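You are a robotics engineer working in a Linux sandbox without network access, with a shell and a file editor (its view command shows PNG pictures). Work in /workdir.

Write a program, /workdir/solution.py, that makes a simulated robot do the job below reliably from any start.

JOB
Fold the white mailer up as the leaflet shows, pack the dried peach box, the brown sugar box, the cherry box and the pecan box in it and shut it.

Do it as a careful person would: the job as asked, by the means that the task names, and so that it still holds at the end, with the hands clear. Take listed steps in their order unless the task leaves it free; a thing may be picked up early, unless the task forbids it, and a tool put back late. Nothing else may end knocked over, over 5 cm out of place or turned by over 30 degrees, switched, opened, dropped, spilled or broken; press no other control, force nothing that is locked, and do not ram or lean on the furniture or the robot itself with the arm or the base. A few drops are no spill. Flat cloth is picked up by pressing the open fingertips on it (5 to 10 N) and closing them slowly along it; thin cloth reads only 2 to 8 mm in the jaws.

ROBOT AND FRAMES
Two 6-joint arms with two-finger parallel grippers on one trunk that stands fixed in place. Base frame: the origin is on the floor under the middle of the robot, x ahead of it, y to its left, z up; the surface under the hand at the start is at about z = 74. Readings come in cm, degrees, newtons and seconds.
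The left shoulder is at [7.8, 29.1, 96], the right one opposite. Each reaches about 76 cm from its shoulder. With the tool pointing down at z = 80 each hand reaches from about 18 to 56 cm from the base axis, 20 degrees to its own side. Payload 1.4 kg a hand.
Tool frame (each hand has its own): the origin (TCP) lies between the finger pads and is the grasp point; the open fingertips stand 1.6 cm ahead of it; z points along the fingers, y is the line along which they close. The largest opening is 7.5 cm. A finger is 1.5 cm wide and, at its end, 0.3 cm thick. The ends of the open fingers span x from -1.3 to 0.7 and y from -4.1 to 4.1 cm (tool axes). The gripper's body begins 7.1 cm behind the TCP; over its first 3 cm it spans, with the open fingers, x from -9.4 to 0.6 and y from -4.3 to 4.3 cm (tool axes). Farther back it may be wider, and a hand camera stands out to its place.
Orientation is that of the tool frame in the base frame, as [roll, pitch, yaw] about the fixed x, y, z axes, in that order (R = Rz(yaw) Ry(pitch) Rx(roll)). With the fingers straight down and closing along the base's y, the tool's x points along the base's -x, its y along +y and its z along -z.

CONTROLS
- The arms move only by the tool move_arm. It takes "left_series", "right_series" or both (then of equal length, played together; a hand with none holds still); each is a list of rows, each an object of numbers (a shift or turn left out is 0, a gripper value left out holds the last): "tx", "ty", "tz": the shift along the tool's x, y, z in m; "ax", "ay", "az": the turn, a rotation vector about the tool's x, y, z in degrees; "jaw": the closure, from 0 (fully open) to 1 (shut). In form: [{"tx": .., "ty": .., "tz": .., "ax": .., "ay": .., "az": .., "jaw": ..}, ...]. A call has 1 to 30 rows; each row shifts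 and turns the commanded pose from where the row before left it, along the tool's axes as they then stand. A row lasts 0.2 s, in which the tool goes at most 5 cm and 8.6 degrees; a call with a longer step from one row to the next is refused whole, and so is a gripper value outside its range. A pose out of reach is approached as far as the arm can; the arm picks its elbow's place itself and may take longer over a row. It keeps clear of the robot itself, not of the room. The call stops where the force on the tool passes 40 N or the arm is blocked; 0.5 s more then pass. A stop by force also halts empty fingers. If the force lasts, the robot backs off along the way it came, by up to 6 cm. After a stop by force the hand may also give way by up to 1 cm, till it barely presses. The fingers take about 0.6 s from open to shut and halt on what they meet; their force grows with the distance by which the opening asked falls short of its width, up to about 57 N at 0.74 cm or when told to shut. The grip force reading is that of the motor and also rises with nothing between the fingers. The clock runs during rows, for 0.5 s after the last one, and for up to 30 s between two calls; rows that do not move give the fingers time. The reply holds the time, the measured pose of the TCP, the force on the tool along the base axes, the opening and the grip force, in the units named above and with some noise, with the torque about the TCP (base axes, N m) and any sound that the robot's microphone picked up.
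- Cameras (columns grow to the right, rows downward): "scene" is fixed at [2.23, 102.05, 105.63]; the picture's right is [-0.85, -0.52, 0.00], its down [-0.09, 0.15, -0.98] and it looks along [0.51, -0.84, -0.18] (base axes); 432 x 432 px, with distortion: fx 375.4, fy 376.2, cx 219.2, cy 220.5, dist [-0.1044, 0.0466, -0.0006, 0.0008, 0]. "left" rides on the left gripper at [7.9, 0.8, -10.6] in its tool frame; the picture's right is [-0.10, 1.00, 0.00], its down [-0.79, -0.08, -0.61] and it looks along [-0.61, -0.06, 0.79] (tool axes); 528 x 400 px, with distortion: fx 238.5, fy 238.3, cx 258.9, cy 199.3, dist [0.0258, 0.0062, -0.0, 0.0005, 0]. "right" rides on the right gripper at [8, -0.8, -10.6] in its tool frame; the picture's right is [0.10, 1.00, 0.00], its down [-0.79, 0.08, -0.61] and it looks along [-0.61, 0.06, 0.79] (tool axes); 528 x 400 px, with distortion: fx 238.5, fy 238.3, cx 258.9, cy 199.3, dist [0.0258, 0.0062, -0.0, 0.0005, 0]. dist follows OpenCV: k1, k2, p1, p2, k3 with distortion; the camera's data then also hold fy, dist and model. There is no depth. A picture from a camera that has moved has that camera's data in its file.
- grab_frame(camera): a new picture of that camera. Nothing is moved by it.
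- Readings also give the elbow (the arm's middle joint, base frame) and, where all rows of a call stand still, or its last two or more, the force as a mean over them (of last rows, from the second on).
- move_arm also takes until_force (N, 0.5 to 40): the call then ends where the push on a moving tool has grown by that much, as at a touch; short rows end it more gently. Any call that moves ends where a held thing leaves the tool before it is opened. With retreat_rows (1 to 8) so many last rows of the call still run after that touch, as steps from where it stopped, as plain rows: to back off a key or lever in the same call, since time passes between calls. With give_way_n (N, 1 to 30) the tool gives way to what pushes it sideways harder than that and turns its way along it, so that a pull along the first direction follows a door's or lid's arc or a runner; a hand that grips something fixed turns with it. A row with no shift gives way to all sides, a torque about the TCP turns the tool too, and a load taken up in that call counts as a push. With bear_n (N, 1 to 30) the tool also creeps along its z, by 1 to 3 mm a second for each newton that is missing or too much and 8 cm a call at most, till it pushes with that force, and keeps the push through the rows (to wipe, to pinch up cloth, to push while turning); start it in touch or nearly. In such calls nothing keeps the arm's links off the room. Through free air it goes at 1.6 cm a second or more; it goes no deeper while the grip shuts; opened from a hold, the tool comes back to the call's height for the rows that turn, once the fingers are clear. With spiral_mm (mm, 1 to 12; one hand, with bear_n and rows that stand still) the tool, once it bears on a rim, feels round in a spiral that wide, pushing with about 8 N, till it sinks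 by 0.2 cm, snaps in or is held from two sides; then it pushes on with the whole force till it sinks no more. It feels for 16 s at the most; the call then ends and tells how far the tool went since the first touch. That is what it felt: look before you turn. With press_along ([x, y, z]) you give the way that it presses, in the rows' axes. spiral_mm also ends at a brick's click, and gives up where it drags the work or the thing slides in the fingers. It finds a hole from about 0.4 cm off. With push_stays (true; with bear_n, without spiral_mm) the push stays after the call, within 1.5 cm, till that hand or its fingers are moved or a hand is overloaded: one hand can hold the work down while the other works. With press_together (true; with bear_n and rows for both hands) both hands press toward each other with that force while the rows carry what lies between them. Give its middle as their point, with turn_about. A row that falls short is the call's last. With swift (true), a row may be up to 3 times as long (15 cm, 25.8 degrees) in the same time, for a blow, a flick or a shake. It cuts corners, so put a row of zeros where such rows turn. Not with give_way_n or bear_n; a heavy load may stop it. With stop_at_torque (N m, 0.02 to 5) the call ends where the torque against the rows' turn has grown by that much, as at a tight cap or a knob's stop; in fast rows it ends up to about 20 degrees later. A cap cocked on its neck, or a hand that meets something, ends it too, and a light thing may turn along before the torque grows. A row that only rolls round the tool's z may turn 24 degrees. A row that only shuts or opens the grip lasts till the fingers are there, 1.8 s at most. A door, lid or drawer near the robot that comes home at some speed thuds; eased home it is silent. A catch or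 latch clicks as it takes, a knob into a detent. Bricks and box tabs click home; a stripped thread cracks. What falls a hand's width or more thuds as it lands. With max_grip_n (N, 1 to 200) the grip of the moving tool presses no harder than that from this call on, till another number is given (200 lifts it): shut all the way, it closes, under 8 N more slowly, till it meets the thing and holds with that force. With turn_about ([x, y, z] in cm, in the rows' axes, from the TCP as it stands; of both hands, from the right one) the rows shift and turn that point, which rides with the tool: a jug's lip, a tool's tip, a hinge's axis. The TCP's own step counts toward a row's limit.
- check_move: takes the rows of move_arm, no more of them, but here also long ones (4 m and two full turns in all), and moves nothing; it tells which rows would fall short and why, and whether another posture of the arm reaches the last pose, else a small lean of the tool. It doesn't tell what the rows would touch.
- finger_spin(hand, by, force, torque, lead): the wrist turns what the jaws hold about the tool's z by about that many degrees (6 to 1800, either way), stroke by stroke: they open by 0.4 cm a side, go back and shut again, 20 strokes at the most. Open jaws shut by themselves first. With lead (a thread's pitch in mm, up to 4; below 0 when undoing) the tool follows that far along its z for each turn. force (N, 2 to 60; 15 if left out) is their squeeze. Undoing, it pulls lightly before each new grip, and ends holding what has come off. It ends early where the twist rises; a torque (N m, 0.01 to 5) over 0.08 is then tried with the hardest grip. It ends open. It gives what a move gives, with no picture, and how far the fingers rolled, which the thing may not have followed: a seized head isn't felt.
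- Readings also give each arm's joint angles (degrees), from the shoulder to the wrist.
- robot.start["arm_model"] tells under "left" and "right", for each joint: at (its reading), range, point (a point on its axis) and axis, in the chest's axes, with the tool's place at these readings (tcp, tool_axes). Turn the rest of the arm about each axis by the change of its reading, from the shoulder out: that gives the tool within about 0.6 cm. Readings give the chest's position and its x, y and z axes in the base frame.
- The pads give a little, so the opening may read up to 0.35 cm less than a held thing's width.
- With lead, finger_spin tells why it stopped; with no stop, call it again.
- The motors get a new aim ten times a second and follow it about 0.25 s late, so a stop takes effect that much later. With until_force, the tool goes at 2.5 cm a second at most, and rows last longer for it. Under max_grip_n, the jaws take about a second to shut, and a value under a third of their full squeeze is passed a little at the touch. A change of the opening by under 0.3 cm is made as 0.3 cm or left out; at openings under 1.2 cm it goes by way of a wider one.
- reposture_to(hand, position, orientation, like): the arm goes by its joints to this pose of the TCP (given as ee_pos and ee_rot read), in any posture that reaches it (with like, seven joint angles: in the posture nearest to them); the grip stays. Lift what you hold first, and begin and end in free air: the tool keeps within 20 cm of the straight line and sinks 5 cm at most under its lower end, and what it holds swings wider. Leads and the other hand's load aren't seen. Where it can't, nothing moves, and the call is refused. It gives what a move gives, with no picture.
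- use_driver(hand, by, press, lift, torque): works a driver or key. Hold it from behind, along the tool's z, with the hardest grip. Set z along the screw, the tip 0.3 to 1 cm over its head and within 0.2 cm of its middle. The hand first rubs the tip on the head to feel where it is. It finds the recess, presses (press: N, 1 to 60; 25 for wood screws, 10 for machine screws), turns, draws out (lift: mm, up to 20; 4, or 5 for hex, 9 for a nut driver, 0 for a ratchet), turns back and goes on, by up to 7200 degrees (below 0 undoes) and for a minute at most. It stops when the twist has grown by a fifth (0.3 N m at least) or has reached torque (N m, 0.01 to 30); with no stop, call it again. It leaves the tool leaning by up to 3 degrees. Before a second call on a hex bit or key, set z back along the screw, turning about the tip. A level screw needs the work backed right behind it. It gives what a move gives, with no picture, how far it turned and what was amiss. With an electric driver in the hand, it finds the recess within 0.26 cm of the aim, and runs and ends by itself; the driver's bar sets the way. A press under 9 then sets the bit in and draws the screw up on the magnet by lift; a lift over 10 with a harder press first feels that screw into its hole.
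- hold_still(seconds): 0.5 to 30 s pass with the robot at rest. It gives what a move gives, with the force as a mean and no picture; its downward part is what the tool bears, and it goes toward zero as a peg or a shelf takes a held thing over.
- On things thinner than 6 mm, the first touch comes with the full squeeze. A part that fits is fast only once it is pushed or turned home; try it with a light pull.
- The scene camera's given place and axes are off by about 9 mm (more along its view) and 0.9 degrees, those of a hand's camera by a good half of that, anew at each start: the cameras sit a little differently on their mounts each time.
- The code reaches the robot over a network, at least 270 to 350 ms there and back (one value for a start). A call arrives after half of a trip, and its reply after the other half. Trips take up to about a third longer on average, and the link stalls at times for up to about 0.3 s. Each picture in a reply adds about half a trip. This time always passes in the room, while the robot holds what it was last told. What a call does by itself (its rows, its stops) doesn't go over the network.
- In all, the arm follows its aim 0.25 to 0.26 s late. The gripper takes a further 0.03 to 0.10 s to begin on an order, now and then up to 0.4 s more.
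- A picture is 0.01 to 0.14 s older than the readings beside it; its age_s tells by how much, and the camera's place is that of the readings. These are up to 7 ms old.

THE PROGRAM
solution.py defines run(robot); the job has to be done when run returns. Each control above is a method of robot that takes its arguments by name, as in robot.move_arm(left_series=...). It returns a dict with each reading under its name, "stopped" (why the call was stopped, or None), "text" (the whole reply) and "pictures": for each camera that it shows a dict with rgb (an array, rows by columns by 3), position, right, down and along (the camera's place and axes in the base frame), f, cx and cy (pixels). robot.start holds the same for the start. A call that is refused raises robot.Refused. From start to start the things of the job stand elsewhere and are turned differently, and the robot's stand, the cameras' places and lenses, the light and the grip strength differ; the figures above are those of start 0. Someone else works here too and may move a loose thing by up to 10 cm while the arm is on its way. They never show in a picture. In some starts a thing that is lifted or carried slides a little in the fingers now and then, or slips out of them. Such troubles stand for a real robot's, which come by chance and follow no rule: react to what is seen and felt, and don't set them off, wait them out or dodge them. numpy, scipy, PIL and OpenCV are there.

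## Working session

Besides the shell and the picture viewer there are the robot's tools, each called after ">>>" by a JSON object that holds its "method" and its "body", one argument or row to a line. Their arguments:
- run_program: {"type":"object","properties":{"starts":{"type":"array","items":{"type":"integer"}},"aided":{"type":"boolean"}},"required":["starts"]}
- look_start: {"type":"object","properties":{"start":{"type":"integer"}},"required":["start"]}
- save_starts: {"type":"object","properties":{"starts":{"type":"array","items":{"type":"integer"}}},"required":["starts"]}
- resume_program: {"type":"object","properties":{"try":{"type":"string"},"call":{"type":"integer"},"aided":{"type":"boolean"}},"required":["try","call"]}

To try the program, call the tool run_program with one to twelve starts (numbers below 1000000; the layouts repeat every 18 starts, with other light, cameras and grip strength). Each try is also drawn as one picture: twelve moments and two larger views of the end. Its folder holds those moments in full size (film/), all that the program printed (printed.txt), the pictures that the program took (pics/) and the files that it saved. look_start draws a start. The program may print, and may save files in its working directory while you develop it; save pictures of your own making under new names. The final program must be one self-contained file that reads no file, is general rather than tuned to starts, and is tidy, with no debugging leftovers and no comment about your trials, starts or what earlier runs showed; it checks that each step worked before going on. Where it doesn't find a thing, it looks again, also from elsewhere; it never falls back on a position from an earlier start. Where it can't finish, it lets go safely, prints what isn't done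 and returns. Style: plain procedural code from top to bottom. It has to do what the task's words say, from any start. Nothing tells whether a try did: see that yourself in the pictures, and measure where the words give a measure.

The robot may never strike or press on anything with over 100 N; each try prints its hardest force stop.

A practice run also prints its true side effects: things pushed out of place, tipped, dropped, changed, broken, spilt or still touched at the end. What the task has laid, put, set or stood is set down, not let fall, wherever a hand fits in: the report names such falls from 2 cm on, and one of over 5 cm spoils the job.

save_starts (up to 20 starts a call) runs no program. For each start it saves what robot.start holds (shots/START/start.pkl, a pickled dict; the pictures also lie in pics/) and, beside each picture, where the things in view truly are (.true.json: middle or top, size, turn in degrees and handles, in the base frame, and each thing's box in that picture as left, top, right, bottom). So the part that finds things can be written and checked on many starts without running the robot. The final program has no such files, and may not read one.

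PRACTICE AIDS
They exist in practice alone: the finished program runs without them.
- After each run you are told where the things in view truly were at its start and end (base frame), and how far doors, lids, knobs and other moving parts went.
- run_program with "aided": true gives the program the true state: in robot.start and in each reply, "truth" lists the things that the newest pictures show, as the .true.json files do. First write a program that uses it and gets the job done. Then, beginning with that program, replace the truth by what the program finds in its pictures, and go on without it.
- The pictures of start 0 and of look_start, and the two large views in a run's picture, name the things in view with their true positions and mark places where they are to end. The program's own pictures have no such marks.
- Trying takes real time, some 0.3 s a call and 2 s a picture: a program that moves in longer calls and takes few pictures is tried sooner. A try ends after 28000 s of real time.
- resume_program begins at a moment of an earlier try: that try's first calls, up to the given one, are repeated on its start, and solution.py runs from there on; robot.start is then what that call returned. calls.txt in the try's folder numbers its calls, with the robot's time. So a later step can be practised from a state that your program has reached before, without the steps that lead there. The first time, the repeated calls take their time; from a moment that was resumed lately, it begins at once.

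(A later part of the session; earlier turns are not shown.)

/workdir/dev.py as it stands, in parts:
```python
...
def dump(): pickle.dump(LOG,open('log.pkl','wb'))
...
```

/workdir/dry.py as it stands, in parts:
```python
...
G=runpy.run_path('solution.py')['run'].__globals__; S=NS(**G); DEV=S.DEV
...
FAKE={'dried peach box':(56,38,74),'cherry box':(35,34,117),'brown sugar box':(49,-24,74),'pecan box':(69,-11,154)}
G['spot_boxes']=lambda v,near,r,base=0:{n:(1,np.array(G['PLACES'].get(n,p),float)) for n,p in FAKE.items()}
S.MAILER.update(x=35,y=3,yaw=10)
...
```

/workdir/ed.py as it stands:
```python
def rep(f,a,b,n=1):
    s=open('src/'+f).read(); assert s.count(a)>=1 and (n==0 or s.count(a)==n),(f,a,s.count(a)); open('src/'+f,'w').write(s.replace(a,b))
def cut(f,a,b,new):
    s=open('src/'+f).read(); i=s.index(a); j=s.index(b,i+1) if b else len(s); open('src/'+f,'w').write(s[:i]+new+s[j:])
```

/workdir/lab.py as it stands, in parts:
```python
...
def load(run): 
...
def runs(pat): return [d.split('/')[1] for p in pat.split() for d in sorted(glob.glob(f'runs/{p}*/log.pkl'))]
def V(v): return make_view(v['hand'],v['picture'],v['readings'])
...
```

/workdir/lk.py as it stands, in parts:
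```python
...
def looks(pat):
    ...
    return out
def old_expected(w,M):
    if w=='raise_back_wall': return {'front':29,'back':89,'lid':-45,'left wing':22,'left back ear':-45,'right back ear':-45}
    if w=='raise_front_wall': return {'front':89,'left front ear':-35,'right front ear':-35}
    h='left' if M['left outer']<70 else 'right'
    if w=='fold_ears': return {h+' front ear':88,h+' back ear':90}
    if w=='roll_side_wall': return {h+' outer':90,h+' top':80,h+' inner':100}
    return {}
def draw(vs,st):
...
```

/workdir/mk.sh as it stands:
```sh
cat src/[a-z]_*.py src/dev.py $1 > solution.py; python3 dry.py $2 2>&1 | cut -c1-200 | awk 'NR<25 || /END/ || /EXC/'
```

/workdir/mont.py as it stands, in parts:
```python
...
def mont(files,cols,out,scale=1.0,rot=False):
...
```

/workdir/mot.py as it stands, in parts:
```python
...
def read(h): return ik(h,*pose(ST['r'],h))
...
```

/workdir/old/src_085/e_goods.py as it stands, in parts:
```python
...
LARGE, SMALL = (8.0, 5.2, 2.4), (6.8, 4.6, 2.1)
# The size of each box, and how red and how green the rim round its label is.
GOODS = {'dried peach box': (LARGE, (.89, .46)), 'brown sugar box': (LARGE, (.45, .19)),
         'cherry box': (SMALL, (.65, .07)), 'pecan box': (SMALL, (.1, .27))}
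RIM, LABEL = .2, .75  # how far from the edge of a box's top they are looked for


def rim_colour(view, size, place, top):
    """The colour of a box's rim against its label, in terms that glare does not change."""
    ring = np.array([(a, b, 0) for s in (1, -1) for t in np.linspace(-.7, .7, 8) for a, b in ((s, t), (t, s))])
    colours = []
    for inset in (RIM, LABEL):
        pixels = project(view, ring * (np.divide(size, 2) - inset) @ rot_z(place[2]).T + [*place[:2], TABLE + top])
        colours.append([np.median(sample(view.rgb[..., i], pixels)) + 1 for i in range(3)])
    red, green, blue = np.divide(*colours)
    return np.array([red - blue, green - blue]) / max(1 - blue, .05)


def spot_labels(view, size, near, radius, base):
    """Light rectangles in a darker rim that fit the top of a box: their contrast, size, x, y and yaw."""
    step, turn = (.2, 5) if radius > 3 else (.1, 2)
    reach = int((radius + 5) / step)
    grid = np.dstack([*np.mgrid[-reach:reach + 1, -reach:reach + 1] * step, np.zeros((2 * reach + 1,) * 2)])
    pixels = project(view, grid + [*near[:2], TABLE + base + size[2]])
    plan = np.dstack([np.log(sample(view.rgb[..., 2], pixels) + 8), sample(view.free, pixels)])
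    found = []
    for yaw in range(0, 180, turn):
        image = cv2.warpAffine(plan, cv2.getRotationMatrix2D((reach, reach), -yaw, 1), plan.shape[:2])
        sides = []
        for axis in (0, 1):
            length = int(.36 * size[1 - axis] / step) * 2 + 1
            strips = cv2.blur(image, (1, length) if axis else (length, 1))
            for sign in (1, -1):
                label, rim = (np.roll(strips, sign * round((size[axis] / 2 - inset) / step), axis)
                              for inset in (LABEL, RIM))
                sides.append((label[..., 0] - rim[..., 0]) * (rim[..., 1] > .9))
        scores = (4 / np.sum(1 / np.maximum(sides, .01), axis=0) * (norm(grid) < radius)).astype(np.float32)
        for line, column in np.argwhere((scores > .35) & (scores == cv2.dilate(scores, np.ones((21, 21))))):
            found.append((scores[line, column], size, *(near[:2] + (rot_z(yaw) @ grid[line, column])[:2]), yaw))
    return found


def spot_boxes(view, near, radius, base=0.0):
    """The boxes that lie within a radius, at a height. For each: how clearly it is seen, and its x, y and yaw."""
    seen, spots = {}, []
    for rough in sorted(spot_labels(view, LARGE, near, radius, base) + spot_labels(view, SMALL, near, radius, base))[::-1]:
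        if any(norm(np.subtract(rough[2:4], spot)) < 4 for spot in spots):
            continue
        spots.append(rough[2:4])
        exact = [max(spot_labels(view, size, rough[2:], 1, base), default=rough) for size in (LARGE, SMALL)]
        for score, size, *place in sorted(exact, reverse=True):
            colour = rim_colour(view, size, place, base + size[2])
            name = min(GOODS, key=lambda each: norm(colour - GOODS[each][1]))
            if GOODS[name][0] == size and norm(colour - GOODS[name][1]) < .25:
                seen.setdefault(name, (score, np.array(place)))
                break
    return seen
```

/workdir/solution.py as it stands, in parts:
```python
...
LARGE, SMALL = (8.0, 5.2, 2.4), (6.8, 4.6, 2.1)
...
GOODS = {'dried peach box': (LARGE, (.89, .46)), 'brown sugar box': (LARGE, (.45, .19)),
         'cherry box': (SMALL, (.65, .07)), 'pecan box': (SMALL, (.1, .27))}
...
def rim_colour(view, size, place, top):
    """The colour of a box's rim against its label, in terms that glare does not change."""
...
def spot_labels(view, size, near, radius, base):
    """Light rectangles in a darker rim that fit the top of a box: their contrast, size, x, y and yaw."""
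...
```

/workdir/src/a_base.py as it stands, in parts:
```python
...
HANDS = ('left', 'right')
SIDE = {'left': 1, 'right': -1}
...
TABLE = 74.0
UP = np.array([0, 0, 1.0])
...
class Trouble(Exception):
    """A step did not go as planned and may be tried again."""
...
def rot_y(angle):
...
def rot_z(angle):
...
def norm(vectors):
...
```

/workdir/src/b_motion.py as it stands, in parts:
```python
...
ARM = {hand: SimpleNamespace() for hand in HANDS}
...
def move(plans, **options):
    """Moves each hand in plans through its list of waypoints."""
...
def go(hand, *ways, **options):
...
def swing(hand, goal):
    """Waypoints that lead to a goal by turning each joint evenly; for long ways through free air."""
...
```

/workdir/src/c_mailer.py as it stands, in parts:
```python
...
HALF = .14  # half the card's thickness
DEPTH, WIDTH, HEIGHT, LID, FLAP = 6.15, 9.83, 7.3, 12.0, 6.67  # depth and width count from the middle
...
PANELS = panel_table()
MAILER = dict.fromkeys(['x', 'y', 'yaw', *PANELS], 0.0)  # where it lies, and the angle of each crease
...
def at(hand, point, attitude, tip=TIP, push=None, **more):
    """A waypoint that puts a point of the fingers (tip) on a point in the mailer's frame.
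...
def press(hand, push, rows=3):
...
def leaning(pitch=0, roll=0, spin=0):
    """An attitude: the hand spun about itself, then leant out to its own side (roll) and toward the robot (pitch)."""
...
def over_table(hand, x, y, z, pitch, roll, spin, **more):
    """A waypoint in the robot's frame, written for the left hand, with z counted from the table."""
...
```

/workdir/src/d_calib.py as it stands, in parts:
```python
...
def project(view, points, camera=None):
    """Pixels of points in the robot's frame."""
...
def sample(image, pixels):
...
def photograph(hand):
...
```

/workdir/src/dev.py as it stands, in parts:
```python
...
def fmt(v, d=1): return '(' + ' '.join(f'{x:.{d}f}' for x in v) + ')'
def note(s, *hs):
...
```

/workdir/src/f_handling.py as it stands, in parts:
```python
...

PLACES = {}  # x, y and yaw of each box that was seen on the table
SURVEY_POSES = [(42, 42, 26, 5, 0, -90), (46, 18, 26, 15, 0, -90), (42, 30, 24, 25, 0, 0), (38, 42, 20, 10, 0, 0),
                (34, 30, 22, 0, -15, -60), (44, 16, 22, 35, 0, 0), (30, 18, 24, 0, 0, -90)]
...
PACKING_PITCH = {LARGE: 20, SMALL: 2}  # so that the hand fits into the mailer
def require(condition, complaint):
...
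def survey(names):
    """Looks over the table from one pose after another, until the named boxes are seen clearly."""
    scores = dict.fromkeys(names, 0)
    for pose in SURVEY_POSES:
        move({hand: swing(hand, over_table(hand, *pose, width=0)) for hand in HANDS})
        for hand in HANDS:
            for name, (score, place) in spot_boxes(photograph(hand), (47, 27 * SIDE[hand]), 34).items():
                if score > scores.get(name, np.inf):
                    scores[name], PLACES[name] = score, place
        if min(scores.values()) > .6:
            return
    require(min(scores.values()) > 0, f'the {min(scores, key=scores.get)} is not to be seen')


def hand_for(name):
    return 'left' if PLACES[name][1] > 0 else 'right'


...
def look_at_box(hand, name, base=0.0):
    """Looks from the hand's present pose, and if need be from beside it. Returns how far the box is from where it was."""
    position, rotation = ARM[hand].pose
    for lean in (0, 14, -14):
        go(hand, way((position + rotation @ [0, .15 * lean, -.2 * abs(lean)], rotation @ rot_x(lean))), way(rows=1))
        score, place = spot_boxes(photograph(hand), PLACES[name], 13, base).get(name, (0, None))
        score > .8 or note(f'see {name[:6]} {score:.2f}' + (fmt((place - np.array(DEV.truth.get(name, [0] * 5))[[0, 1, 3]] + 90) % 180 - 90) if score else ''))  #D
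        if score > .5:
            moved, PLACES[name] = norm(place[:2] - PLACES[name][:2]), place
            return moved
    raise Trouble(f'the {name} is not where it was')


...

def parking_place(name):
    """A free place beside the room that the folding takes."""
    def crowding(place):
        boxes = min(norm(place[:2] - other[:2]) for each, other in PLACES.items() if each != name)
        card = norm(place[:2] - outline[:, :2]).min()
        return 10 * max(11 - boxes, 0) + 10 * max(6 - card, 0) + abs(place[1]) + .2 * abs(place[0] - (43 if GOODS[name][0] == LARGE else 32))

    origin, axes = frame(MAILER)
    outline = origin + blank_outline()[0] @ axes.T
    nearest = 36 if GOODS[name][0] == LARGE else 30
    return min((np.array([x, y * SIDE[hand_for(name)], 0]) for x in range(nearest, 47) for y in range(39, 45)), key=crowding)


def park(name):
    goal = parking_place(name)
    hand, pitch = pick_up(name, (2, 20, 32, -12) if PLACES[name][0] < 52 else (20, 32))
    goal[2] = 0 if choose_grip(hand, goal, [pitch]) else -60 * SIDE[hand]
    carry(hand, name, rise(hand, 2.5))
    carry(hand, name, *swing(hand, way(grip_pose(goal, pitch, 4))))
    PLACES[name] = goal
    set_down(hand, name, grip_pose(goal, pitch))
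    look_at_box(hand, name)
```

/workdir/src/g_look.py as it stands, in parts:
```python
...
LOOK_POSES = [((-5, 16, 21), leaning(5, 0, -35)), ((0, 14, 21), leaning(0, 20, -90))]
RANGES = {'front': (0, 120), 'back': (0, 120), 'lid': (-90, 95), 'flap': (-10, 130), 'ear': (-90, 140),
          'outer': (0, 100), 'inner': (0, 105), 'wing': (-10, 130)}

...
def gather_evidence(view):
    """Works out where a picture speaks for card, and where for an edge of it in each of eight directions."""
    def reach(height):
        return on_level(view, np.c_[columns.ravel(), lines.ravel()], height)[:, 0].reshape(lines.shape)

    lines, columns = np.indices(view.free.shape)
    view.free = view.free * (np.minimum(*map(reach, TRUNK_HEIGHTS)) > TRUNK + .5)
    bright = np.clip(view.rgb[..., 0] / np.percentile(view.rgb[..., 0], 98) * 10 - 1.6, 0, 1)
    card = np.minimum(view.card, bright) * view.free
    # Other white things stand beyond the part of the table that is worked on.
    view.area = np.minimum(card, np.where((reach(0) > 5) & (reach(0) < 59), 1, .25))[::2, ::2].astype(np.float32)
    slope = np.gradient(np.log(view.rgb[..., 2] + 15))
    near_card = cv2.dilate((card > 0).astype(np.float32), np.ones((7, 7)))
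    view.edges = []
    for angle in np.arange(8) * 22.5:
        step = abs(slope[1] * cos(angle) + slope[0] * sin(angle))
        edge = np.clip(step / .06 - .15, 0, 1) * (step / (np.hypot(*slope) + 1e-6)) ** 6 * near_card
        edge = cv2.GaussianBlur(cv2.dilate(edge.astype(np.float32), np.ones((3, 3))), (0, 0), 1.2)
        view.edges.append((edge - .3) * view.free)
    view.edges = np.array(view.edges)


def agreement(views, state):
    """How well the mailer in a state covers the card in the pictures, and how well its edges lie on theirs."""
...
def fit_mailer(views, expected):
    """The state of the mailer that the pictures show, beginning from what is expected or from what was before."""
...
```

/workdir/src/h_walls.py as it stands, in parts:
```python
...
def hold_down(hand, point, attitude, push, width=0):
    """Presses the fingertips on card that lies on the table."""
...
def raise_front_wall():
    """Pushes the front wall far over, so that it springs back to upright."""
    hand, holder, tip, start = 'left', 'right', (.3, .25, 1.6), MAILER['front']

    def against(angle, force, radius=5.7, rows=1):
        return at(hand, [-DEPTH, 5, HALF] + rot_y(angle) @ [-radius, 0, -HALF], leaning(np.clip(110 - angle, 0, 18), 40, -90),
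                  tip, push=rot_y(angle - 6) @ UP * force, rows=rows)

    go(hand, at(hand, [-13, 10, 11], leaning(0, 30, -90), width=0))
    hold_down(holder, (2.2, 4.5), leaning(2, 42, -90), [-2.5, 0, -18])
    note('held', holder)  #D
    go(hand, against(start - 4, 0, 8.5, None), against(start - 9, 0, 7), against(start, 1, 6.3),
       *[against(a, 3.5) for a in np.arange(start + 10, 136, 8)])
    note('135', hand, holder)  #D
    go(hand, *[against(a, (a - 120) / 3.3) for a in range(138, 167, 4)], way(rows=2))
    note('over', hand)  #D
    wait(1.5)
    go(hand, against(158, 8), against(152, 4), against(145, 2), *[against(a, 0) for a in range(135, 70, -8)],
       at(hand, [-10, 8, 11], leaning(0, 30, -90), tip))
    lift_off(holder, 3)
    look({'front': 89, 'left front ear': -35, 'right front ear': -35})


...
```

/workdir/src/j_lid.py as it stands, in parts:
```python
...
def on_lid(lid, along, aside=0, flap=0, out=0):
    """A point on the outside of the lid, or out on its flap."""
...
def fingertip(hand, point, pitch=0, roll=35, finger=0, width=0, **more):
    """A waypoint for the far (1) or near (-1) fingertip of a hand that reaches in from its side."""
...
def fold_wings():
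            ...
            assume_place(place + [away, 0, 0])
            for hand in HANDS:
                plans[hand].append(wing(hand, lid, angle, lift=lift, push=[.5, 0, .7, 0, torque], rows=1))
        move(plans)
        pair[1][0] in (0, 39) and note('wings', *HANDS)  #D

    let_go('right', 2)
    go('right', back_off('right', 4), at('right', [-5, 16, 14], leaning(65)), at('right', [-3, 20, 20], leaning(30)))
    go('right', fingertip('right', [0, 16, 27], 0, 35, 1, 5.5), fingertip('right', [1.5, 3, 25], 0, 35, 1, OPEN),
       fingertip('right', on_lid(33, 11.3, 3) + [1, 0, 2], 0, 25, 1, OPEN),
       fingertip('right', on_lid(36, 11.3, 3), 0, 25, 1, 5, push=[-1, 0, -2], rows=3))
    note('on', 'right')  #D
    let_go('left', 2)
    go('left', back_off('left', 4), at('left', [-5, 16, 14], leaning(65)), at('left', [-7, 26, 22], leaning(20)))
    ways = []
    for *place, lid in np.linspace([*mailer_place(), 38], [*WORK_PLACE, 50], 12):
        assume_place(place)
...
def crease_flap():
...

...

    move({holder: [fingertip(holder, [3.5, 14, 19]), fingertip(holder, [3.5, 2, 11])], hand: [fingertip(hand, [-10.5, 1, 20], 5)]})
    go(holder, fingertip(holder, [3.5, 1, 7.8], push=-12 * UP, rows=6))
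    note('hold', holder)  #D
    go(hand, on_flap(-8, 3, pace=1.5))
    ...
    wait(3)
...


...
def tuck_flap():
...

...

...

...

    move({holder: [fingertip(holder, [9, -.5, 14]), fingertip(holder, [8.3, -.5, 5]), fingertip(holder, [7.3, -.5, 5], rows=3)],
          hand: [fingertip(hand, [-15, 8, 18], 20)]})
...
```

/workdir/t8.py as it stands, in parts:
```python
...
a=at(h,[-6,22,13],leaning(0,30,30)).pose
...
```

View /workdir/v/a.png

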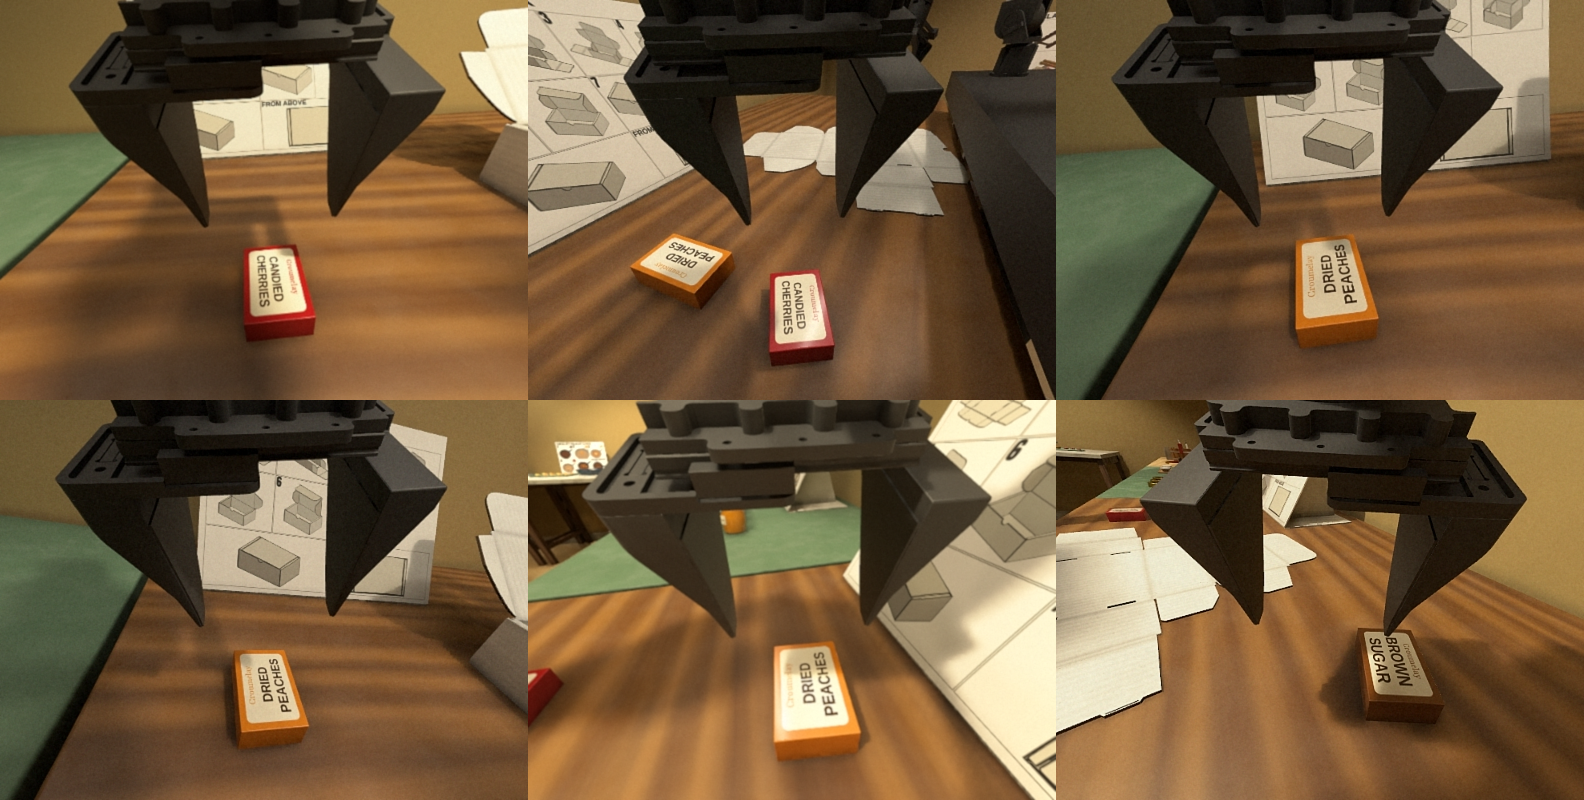

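```bash
cd /workdir; export OMP_NUM_THREADS=1; cat > bx.py <<'E'
from lab import *
import sys
from multiprocessing import Pool
def feats(view,size,place,top):
    ring = np.array([(a, b, 0) for s in (1, -1) for t in np.linspace(-.7, .7, 8) for a, b in ((s, t), (t, s))])
    ins=np.arange(-.3,1.21,.05)
    px=np.array([project(view, (ring*(np.divide(size,2)) - inset*np.trunc(ring)) @ rot_z(place[2]).T + [*place[:2], TABLE + top]) for inset in ins])
    return np.stack([sample(view.rgb[...,i],px) for i in range(3)],-1)
def one(run):
    cv2.setNumThreads(1); L=load(run); out=[]
    for v in L['views'][20:]:
        if 'look' in v: continue
        view=None
        for n in GOODS:
            t=v['fresh'].get(n)
            if t is None or t[4]>5: continue
            view=view or V(v); base=t[2]-74-GOODS[n][0][2]/2
            if base>3: continue
            r=[max(spot_labels(view,s,np.array(t[:2]),2.5,max(base,0)),default=None) for s in (LARGE,SMALL)]
            if not any(r): continue
            out.append(dict(run=run,call=v['call'],name=n,dist=norm(view.camera[0]-t[:3]),r=r,t=t,c=[x and rim_colour(view,x[1],x[2:],max(base,0)+x[1][2]) for x in r],f=[x and feats(view,x[1],x[2:],max(base,0)+x[1][2]) for x in r]))
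    return out
if __name__=='__main__':
    D=sum(Pool(2).map(one,runs(sys.argv[1])),[]); pickle.dump(D,open('BX.pkl','wb')); print(len(D))
E
time python3 bx.py "085 084_start1 081_start2 081_start3 081_start9 078_start11 078_start6 077_start4"
```

```text
740
real	3m22.335s
user	6m30.587s
sys	0m1.211s
```

```bash
cd /workdir; cat > q.py <<'E'
from lab import *
D=pickle.load(open('BX.pkl','rb')); names=list(GOODS); col=[(0,140,255),(20,60,110),(0,0,220),(0,150,0)]
ins=np.arange(-.3,1.21,.05)
def f_old(d,k): return d['c'][k]
def parts(d,k):
    f=d['f'][k]; i=f[(ins>-.01)&(ins<.46)]; j=i[...,2].argmin(0); rim=np.median(i[j,np.arange(32)],0)+1; lab=np.percentile(f[ins>.65].reshape(-1,3),75,0)+1
    return rim,lab
def f_a(d,k):
    rim,lab=parts(d,k); r,g,b=rim/lab; return np.array([r-b,g-b])/max(1-b,.05)
def f_b(d,k):
    f=d['f'][k]; rim=np.median(f[(ins>.05)&(ins<.26)].reshape(-1,3),0)+1; lab=parts(d,k)[1]; r,g,b=rim/lab; return np.array([r-b,g-b])/max(1-b,.05)
ims=[]
for f in (f_old,f_a,f_b):
    im=np.full((450,560,3),255,np.uint8)
    for d in D:
        k=int(GOODS[d['name']][0]==SMALL)
        if d['r'][k] is None: continue
        c=f(d,k); cv2.circle(im,(int(90+c[0]*400),int(380-c[1]*400)),3 if d['r'][k][0]>.6 else 1,col[names.index(d['name'])],-1 if d['dist']<30 else 1)
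    for n in names: c=GOODS[n][1]; cv2.circle(im,(int(90+c[0]*400),int(380-c[1]*400)),100,(180,180,180),1)
    ims.append(im)
mont(ims,3,'v/a.png')
for d in D:
    if (d['run'],d['call']) in (('085_start7',267),('085_start7',94),('085_start5',81),('085_start8',110),('085_start15',307)) and d['dist']<45: print(d['run'],d['call'],d['name'][:6],'%.0f'%d['dist'],[x and '%.2f'%x[0] for x in d['r']],[fmt(c,2) for c in d['c'] if c is not None])
bad=[d for d in D if (d['r'][1-int(GOODS[d['name']][0]==SMALL)] or [0])[0]>(d['r'][int(GOODS[d['name']][0]==SMALL)] or [0])[0]]
print(len(bad),[(round(d['dist']),[x and round(float(x[0]),2) for x in d['r']]) for d in bad if max(x[0] for x in d['r'] if x)>.5])
E
python3 q.py
```

```text
085_start15 307 cherry 38 ['0.71', '0.65'] ['(0.26 0.16)', '(0.57 0.11)']
085_start5 81 dried  19 ['0.99', '0.39'] ['(0.71 0.36)', '(0.40 0.21)']
085_start7 94 dried  27 ['1.32', '0.40'] ['(0.72 0.42)', '(0.70 0.46)']
085_start7 94 cherry 22 ['0.40', '1.20'] ['(-0.85 0.37)', '(0.41 -0.00)']
085_start7 267 dried  19 ['1.45', '0.45'] ['(0.57 0.31)', '(0.85 0.44)']
085_start8 110 brown  22 [None, '0.41'] ['(0.33 0.16)']
83 [(69, [0.74, 0.65]), (67, [0.83, 0.71]), (68, [0.82, 0.7]), (68, [0.84, 0.69]), (67, [0.88, 0.69]), (66, [0.84, 0.73]), (66, [0.81, 0.73]), (70, [0.59, 0.55]), (38, [0.71, 0.65]), (39, [0.77, 0.66]), (67, [0.77, 0.65]), (66, [0.74, 0.65]), (66, [0.74, 0.65]), (66, [0.75, 0.61]), (66, [0.75, 0.61]), (67, [0.79, 0.63]), (67, [0.8, 0.61]), (67, [0.79, 0.65]), (67, [0.77, 0.64]), (72, [0.71, 0.64]), (70, [0.67, 0.47]), (68, [0.79, 0.58]), (69, [0.77, 0.57]), (69, [0.78, 0.57]), (70, [0.95, 0.73]), (70, [0.95, 0.74]), (70, [0.94, 0.76]), (71, [0.93, 0.76]), (68, [0.51, 0.44]), (38, [0.38, 0.53]), (71, [0.62, 0.61]), (70, [0.52, 0.44]), (71, [0.55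, 0.54]), (70, [0.53, 0.47]), (69, [0.72, 0.67]), (70, [0.53, 0.48]), (69, [0.68, 0.64]), (70, [0.68, 0.68]), (70, [0.7, 0.68]), (74, [0.62, 0.59]), (57, [0.96, 0.67]), (64, [0.87, 0.58]), (53, [0.75, 0.74]), (73, [0.58, 0.42]), (60, [0.72, 0.64]), (52, [0.7, 0.67])]
```

View /workdir/v/a.png

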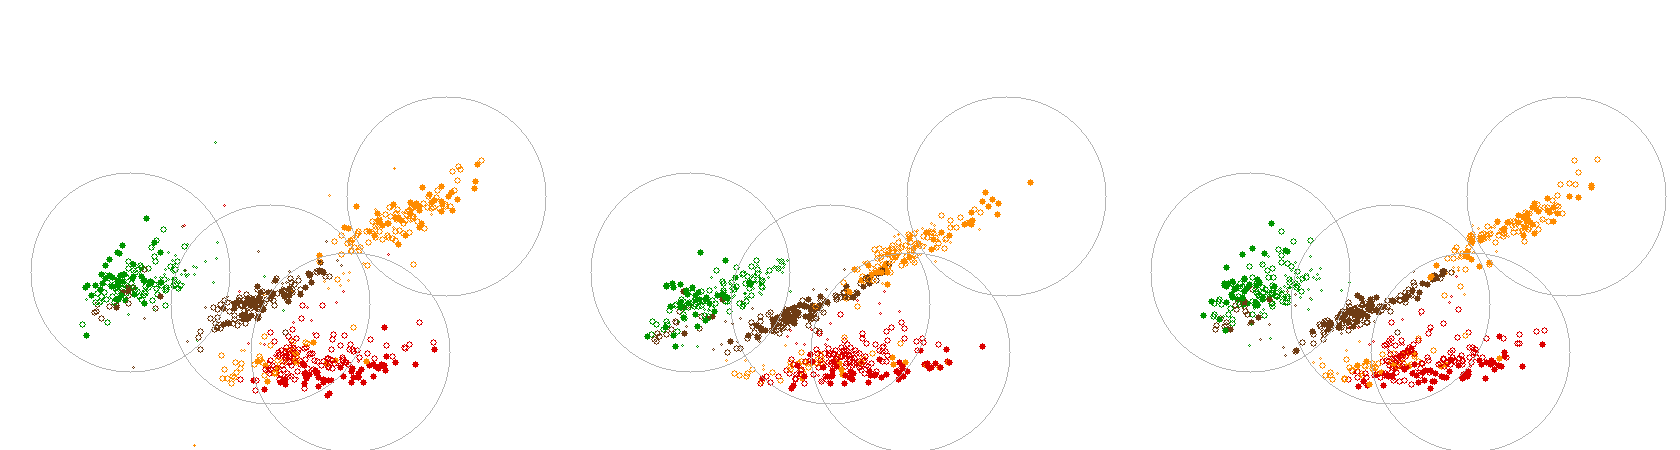

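```bash
cd /workdir; export OMP_NUM_THREADS=1 OPENBLAS_NUM_THREADS=1; python3 - <<'E'
from ed import *
cut('e_goods.py',"# The size of each box","RIM, LABEL",'''# The size of each box, and the hues between which the rim round its label lies.
GOODS = {'dried peach box': (LARGE, (17, 39)), 'brown sugar box': (LARGE, (17, 39)),
         'cherry box': (SMALL, (-12, 17)), 'pecan box': (SMALL, (39, 110))}
''')
cut('e_goods.py',"def rim_colour(","def spot_labels(",'''def rim_colour(view, size, place, top):
    """The hue and the vividness of a box's rim against its label, in terms that glare changes little."""
    def colours(inset):
        points = ring * np.divide(size, 2) - inset * np.trunc(ring)
        pixels = project(view, points @ rot_z(place[2]).T + [*place[:2], TABLE + top])
        return np.array([sample(view.rgb[..., i], pixels) + 1 for i in range(3)])

    ring = np.array([(a, b, 0) for s in (1, -1) for t in np.linspace(-.7, .7, 8) for a, b in ((s, t), (t, s))])
    red, green, blue = np.median(colours(RIM), 1) / np.percentile(colours(LABEL), 75, 1)
    return np.degrees(np.arctan2(green - blue, red - blue)), np.hypot(green - blue, red - blue) / max(1 - blue, .05)


''')
cut('e_goods.py',"def spot_boxes(",None,'''def spot_boxes(view, near, radius, base=0.0):
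    """The boxes that lie within a radius, at a height."""
    seen, spots = [], []
    for rough in sorted(spot_labels(view, LARGE, near, radius, base) + spot_labels(view, SMALL, near, radius, base))[::-1]:
        if any(norm(np.subtract(rough[2:4], spot)) < 4 for spot in spots):
            continue
        spots.append(rough[2:4])
        exact = [max(spot_labels(view, size, rough[2:], 1, base), default=rough) for size in (SMALL, LARGE)]
        for score, size, *place in exact:
            hue, vividness = rim_colour(view, size, place, base + size[2])
            kinds = [kind for kind in GOODS.values() if kind[0] == size and kind[1][0] < hue < kind[1][1]]
            if kinds and vividness > .1 and score > .7 * max(exact)[0]:
                seen.append(SimpleNamespace(score=score, kind=kinds[0], place=np.array(place), vividness=vividness))
                break
    return seen


def match_boxes(seen, names):
    """Gives each name the clearest box of its kind that is not another box. Of two alike, the first is the more vivid."""
    found = {}
    for kind in {GOODS[name] for name in names}:
        wanted, chosen = [name for name in names if GOODS[name] == kind], []
        taken = [place for name, place in PLACES.items() if GOODS[name] == kind and name not in names]
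        for box in sorted(seen, key=lambda each: -each.score):
            if box.kind == kind and all(norm(box.place[:2] - place[:2]) > 4.5 for place in taken):
                chosen.append(box)
                taken.append(box.place)
        found.update(zip(wanted, sorted(chosen[:len(wanted)], key=lambda each: -each.vividness)))
    return found


''')
rep('e_goods.py',"RIM, LABEL =","PLACES = {}  # x, y and yaw of each box, as last seen\nRIM, LABEL =")
rep('f_handling.py',"PLACES = {}  # x, y and yaw of each box that was seen on the table\n","")
cut('f_handling.py',"    scores = dict.fromkeys(names, 0)","def hand_for",'''    seen = []
    for pose in SURVEY_POSES:
        move({hand: swing(hand, over_table(hand, *pose, width=0)) for hand in HANDS})
        for hand in HANDS:
            seen += spot_boxes(photograph(hand), (47, 27 * SIDE[hand]), 34)
        found = match_boxes(seen, names)
        if sum(box.score > .6 for box in found.values()) == len(names):
            break
    for name in names:
        require(name in found, f'the {name} is not to be seen')
        PLACES[name] = found[name].place


''')
cut('f_handling.py',"        score, place = spot_boxes(","    raise Trouble(f'the {name} is not where",'''        box = match_boxes(spot_boxes(photograph(hand), PLACES[name], 13, base), [name]).get(name)
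        box and box.score > .7 or note(f'see {name[:6]} {box and box.score}')  #D
        if box and box.score > .5:
            moved, PLACES[name] = norm(box.place[:2] - PLACES[name][:2]), box.place
            moved > 3 and note(f'see {name[:6]} moved {moved:.1f}')  #D
            return moved
''')
s=open('dry.py').read()
s=s.replace("G['spot_boxes']=lambda v,near,r,base=0:{n:(1,np.array(G['PLACES'].get(n,p),float)) for n,p in FAKE.items()}","G['spot_boxes']=lambda *a:[]; G['match_boxes']=lambda s,names:{n:NS(score=1,place=np.array(G['PLACES'].get(n,FAKE[n]),float)) for n in names}")
open('dry.py','w').write(s)
E
cat > q.py <<'E'
from lab import *
from collections import Counter
D=pickle.load(open('BX.pkl','rb')); ins=np.arange(-.3,1.21,.05); C=Counter()
for d in D:
    if d['t'][2]>75.35 and GOODS[d['name']][0]==LARGE: continue
    res='none'; best=max(x[0] for x in d['r'] if x)
    for k in (1,0):
        if d['r'][k] is None: continue
        f=d['f'][k]+1; r,g,b=np.median(f[10],0)/np.percentile(f[21],75,0); hue=np.degrees(np.arctan2(g-b,r-b)); viv=np.hypot(g-b,r-b)/max(1-b,.05)
        kinds=[q for q in GOODS.values() if q[0]==d['r'][k][1] and q[1][0]<hue<q[1][1]]
        if kinds and viv>.1 and d['r'][k][0]>.7*best: res='ok' if kinds[0]==GOODS[d['name']] else 'wrong'; break
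    C[(int(d['dist']//15*15),bool(best>.6),res)]+=1
    if res!='ok' and best>.6 and d['dist']<55: print(d['run'],d['call'],d['name'],res,round(d['dist']),[x and round(float(x[0]),2) for x in d['r']],round(hue),round(viv,2))
print(sorted(C.items()))
E
python3 q.py; python3 lk.py 085_start0 | head -4
```

```text
085_start7 81 pecan box wrong 22 [0.58, 0.7] 39 0.16
[((15, False, 'none'), 2), ((15, False, 'ok'), 2), ((15, True, 'ok'), 158), ((15, True, 'wrong'), 1), ((30, False, 'none'), 10), ((30, False, 'ok'), 20), ((30, True, 'ok'), 153), ((45, False, 'ok'), 1), ((45, True, 'none'), 1), ((45, True, 'ok'), 25), ((60, False, 'none'), 4), ((60, False, 'ok'), 60), ((60, False, 'wrong'), 4), ((60, True, 'none'), 2), ((60, True, 'ok'), 133), ((75, False, 'none'), 1), ((75, False, 'ok'), 5)]
085_0 33 c104 drag_blank 2s A4278 (0.2 0.0 0.2) F0+32 lfe0-7 rfe0-8
085_0 37 c138 raise_back_w 3s A4375 (0.2 0.1 0.1)
085_0 41 c152 raise_front_ 2s A3398 (0.1 0.1 0.1) rfe-41+133
085_0 45 c175 fold_ears 2s A3324 (0.2 0.1 0.3)Traceback (most recent call last):
  File "/workdir/lk.py", line 44, in <module>
    for s in Pool(2).imap(one,looks(sys.argv[1])): print(s,flush=True)
                                                   ~~~~~^^^^^^^^^^^^^^
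BrokenPipeError: [Errno 32] Broken pipe
Exception ignored on flushing sys.stdout:
BrokenPipeError: [Errno 32] Broken pipe
```

```bash
cd /workdir; export OMP_NUM_THREADS=1 OPENBLAS_NUM_THREADS=1; cat > q.py <<'E'
import sys; sys.argv=['x']
from lk import *
L=load('085_start0'); i=41; v=L['views'][i]; lk=v['look']; vs=[V(x) for x in L['views'][i-3:i+1]]; MAILER.update(v['mailer'])
st=fit_mailer(vs,lk['expected']); k='right front ear'
print([(a,round(agreement(vs,{**st,k:a})-agreement(vs,st))) for a in range(-70,130,6)])
ims=draw(vs,st)[1::2]
ims.append(cv2.resize(np.repeat(((vs[3].area+1)*127).astype(np.uint8)[...,None],3,2),None,fx=4,fy=4)[:660])
L=load('085_start7'); ims.append(cv2.resize(np.asarray([v for v in L['views'] if v['call']==81][0]['picture']['rgb'])[...,::-1],None,fx=2,fy=2)[:660])
mont(ims,2,'v/a.png',.65,True)
E
python3 q.py
```

```text
[(-70, -71), (-64, -63), (-58, -49), (-52, -37), (-46, -22), (-40, -10), (-34, -7), (-28, -15), (-22, -22), (-16, -22), (-10, -21), (-4, -11), (2, -5), (8, -6), (14, -6), (20, -2), (26, -3), (32, -4), (38, -7), (44, -7), (50, -8), (56, -9), (62, -8), (68, -9), (74, -8), (80, -5), (86, -4), (92, 0), (98, -3), (104, -6), (110, -9), (116, -11), (122, -10), (128, -10)]
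```

View /workdir/v/a.png

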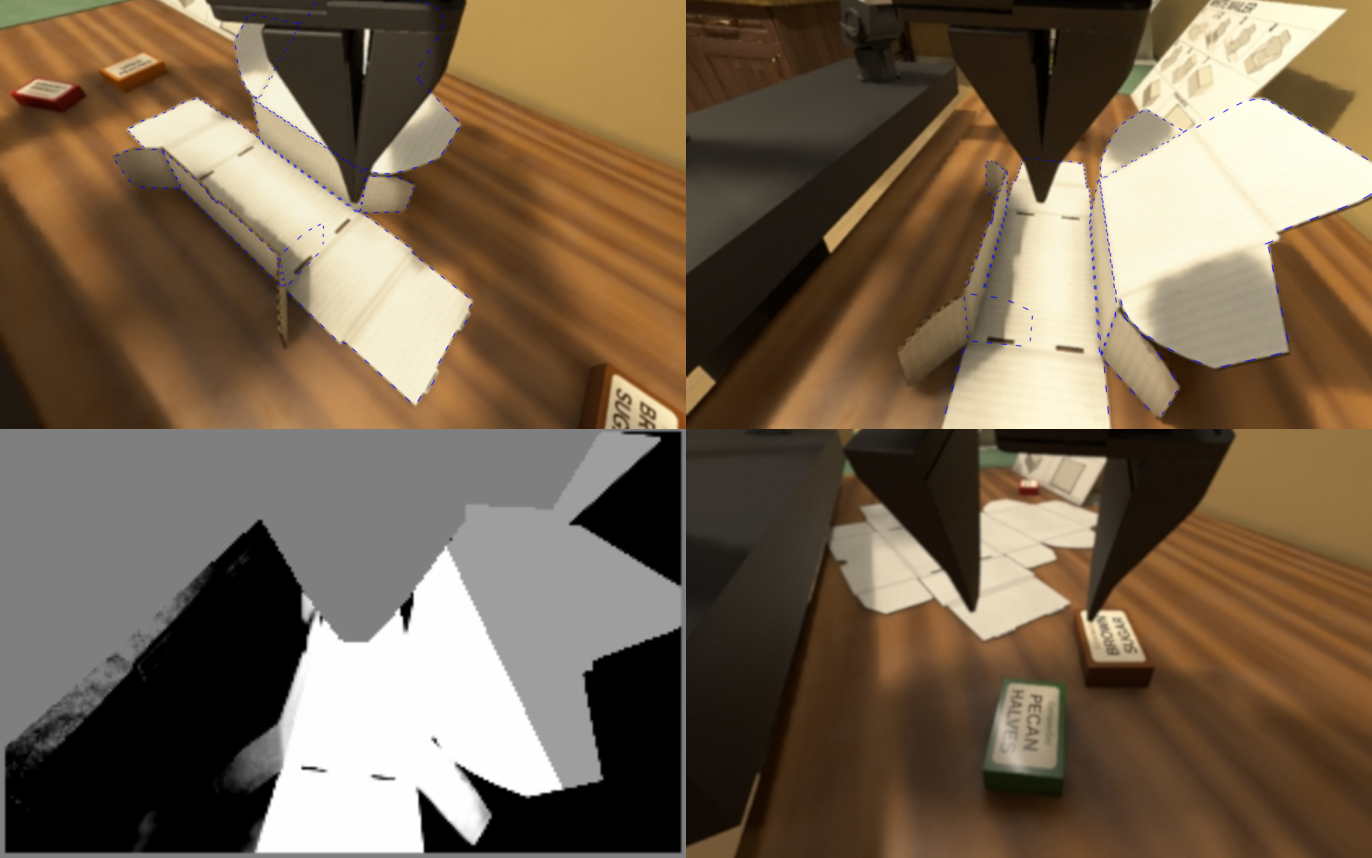

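```bash
cd /workdir; export OMP_NUM_THREADS=1 OPENBLAS_NUM_THREADS=1; python3 - <<'E'
from ed import *
rep('e_goods.py',"39","35",0)
rep('g_look.py',"    card = np.minimum(view.card, bright) * view.free\n","    # Upright card takes on some of the table's colour.\n    card = np.clip((view.tint - ARM[view.hand].white + TH) / .16, -1, bright) * view.free\n")
rep('g_look.py',"'ear': (-90, 140)","'ear': (-90, 120)")
rep('g_look.py',"'wing': (-10, 130)","'wing': (-6, 95)")
E
cat > q.py <<'E'
import sys; sys.argv=['x']
import lab
from lk import *
def two(a):
    run,i=a; L=load(run); v=L['views'][i]; lk=v['look']
    if lk['where'] not in ('raise_front_wall','fold_ears'): return None
    out=[]
    for lab.TH in (.3,.38,.46):
        vs=[V(x) for x in L['views'][i-3:i+1]]; MAILER.update(v['mailer']); st=fit_mailer(vs,lk['expected']); m=[]
        for k in PANELS:
            if 'ear' in k and st[k.split()[0]+' outer']<50:
                A={a:agreement(vs,{**st,k:a}) for a in range(-70,120,4)}; t=v['truth'][k]
                m.append(max(s for a,s in A.items() if abs(a-t)<10)-max(s for a,s in A.items() if abs(a-t)>18))
        out.append(fmt(m,0))
    return run[9:]+' '+lk['where'][:7]+' '+' '.join(out)
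cv2.setNumThreads(1)
for s in Pool(2).imap(two,looks('085')): s and print(s)
E
time python3 q.py
```

```text
0 raise_f (64 49 17 44) (76 54 53 48) (76 54 68 50)
0 fold_ea (33 25 48 45) (32 25 70 51) (32 25 75 53)
0 fold_ea (31 26) (31 26) (31 25)
10 raise_f (92 57 94 48) (94 59 87 52) (95 57 73 52)
10 raise_f (94 57 97 48) (96 60 90 51) (98 61 76 52)
10 raise_f (90 55 96 46) (92 58 89 49) (93 58 75 49)
15 raise_f (63 50 17 39) (76 54 55 44) (67 55 72 47)
15 fold_ea (27 30 48 40) (27 29 73 45) (27 29 81 48)
15 fold_ea (35 26) (35 27) (35 27)
5 raise_f (73 52 49 41) (80 56 64 46) (79 59 67 47)
5 fold_ea (26 26 63 45) (26 26 70 51) (26 25 72 49)
5 fold_ea (30 25) (30 25) (30 25)
7 raise_f (49 51 49 39) (60 53 71 44) (60 55 78 46)
7 fold_ea (27 26 65 42) (27 26 78 47) (27 25 79 51)
7 fold_ea (29 30) (29 30) (29 31)
8 raise_f (74 49 58 44) (76 52 76 45) (72 53 83 46)
8 fold_ea (28 23 75 49) (29 23 82 50) (29 23 84 51)
8 fold_ea (30 20) (30 21) (30 22)
real	1m9.296s
user	2m15.044s
sys	0m2.039s
```

```bash
cd /workdir; python3 - <<'E'
from ed import *
rep('g_look.py',"+ TH)","+ .4)")
cut('h_walls.py',"    def against(angle, force, radius=5.7","    note('135'",'''    def against(angle, force, gap=0, rows=1):
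        """The wall's edge bears on the side of the finger until it is upright; then the fingertip bears on its face."""
        point = [-DEPTH - gap, 5, HALF] + rot_y(angle) @ [-HEIGHT, 0, -HALF] + rot_y(max(angle, 90)) @ [1.8, 0, 0]
        return at(hand, point, leaning(np.clip(110 - angle, 0, 18), 40, -90), tip, push=rot_y(max(angle - 3, 75)) @ UP * force,
                  rows=rows)

    go(hand, at(hand, [-14, 10, 12], leaning(0, 30, -90), width=0))
    hold_down(holder, (2.2, 4.5), leaning(2, 42, -90), [-2.5, 0, -18])
    go(hand, against(start, 0, 2, 5), against(start, 1, 0, 3), *[against(a, 3) for a in np.linspace(start + 5, 134, 15)])
''')
cut('j_lid.py',"    move({holder: [fingertip(holder, [3.5, 14, 19])","    note('hold'",'''    go(holder, fingertip(holder, on_lid(MAILER['lid'], 9, 2) + 4 * UP), fingertip(holder, on_lid(MAILER['lid'] - 4, 9, 1.5)))
    go(holder, *[fingertip(holder, on_lid(lid, 9, 1.5), push=-3 * UP, rows=1) for lid in np.linspace(MAILER['lid'], 88, 9)])
    go(holder, fingertip(holder, on_lid(58, 9, 2), push=0, rows=4), fingertip(holder, [3.5, 1.5, 11]))
    move({holder: [fingertip(holder, [3.5, 1, 7.8], push=-5 * UP, rows=6), press(holder, -12 * UP)],
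          hand: [fingertip(hand, [-10.5, 12, 20], 5), fingertip(hand, [-10.5, 1, 17], 5)]})
''')
s=open('src/j_lid.py').read(); s=s.replace("11.3, 3)","11.3, 1)").replace("[1.5, 3, 25]","[1.5, 1, 25]"); open('src/j_lid.py','w').write(s)
rep('j_lid.py',"fingertip(holder, [9, -.5, 14]), fingertip(holder, [8.3, -.5, 5]), fingertip(holder, [7.3, -.5, 5], rows=3)","fingertip(holder, [9, -.5, 14]), fingertip(holder, [8.3, -.5, 5], -4), fingertip(holder, [7.2, -.5, 5], -4, rows=3)")
E
sh mk.sh x0.py | grep -v FAR
```

```text
The mailer is folded, packed and shut.
SLAB make_room:1657>park:929>set_down:899 1.0 right 6
SLAB fold_mailer:1663>raise_front_wall:1300 1.6 left 4
END real 8 cpu 8 336
```

```bash
cd /workdir; python3 - <<'E'
from ed import *
rep('h_walls.py',"against(start, 0, 2, 5)","against(start, 0, 1.5, 6)")
rep('f_handling.py',"def parking_place(name):","def parking_place(name, pitch):")
rep('f_handling.py',"nearest = 36 if GOODS[name][0] == LARGE else 30","nearest = 36 if max(pitch, PACKING_PITCH[GOODS[name][0]]) > 10 else 30")
rep('f_handling.py',"    goal = parking_place(name)\n","")
rep('f_handling.py',"    goal[2] = 0 if","    goal = parking_place(name, pitch)\n    goal[2] = 0 if")
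E
sh mk.sh x0.py | grep -v FAR
```

```text
The mailer is folded, packed and shut.
ARMS shut_mailer:1678>tuck_flap:1606>lead:1594 0.7 4
END real 9 cpu 9 336
```

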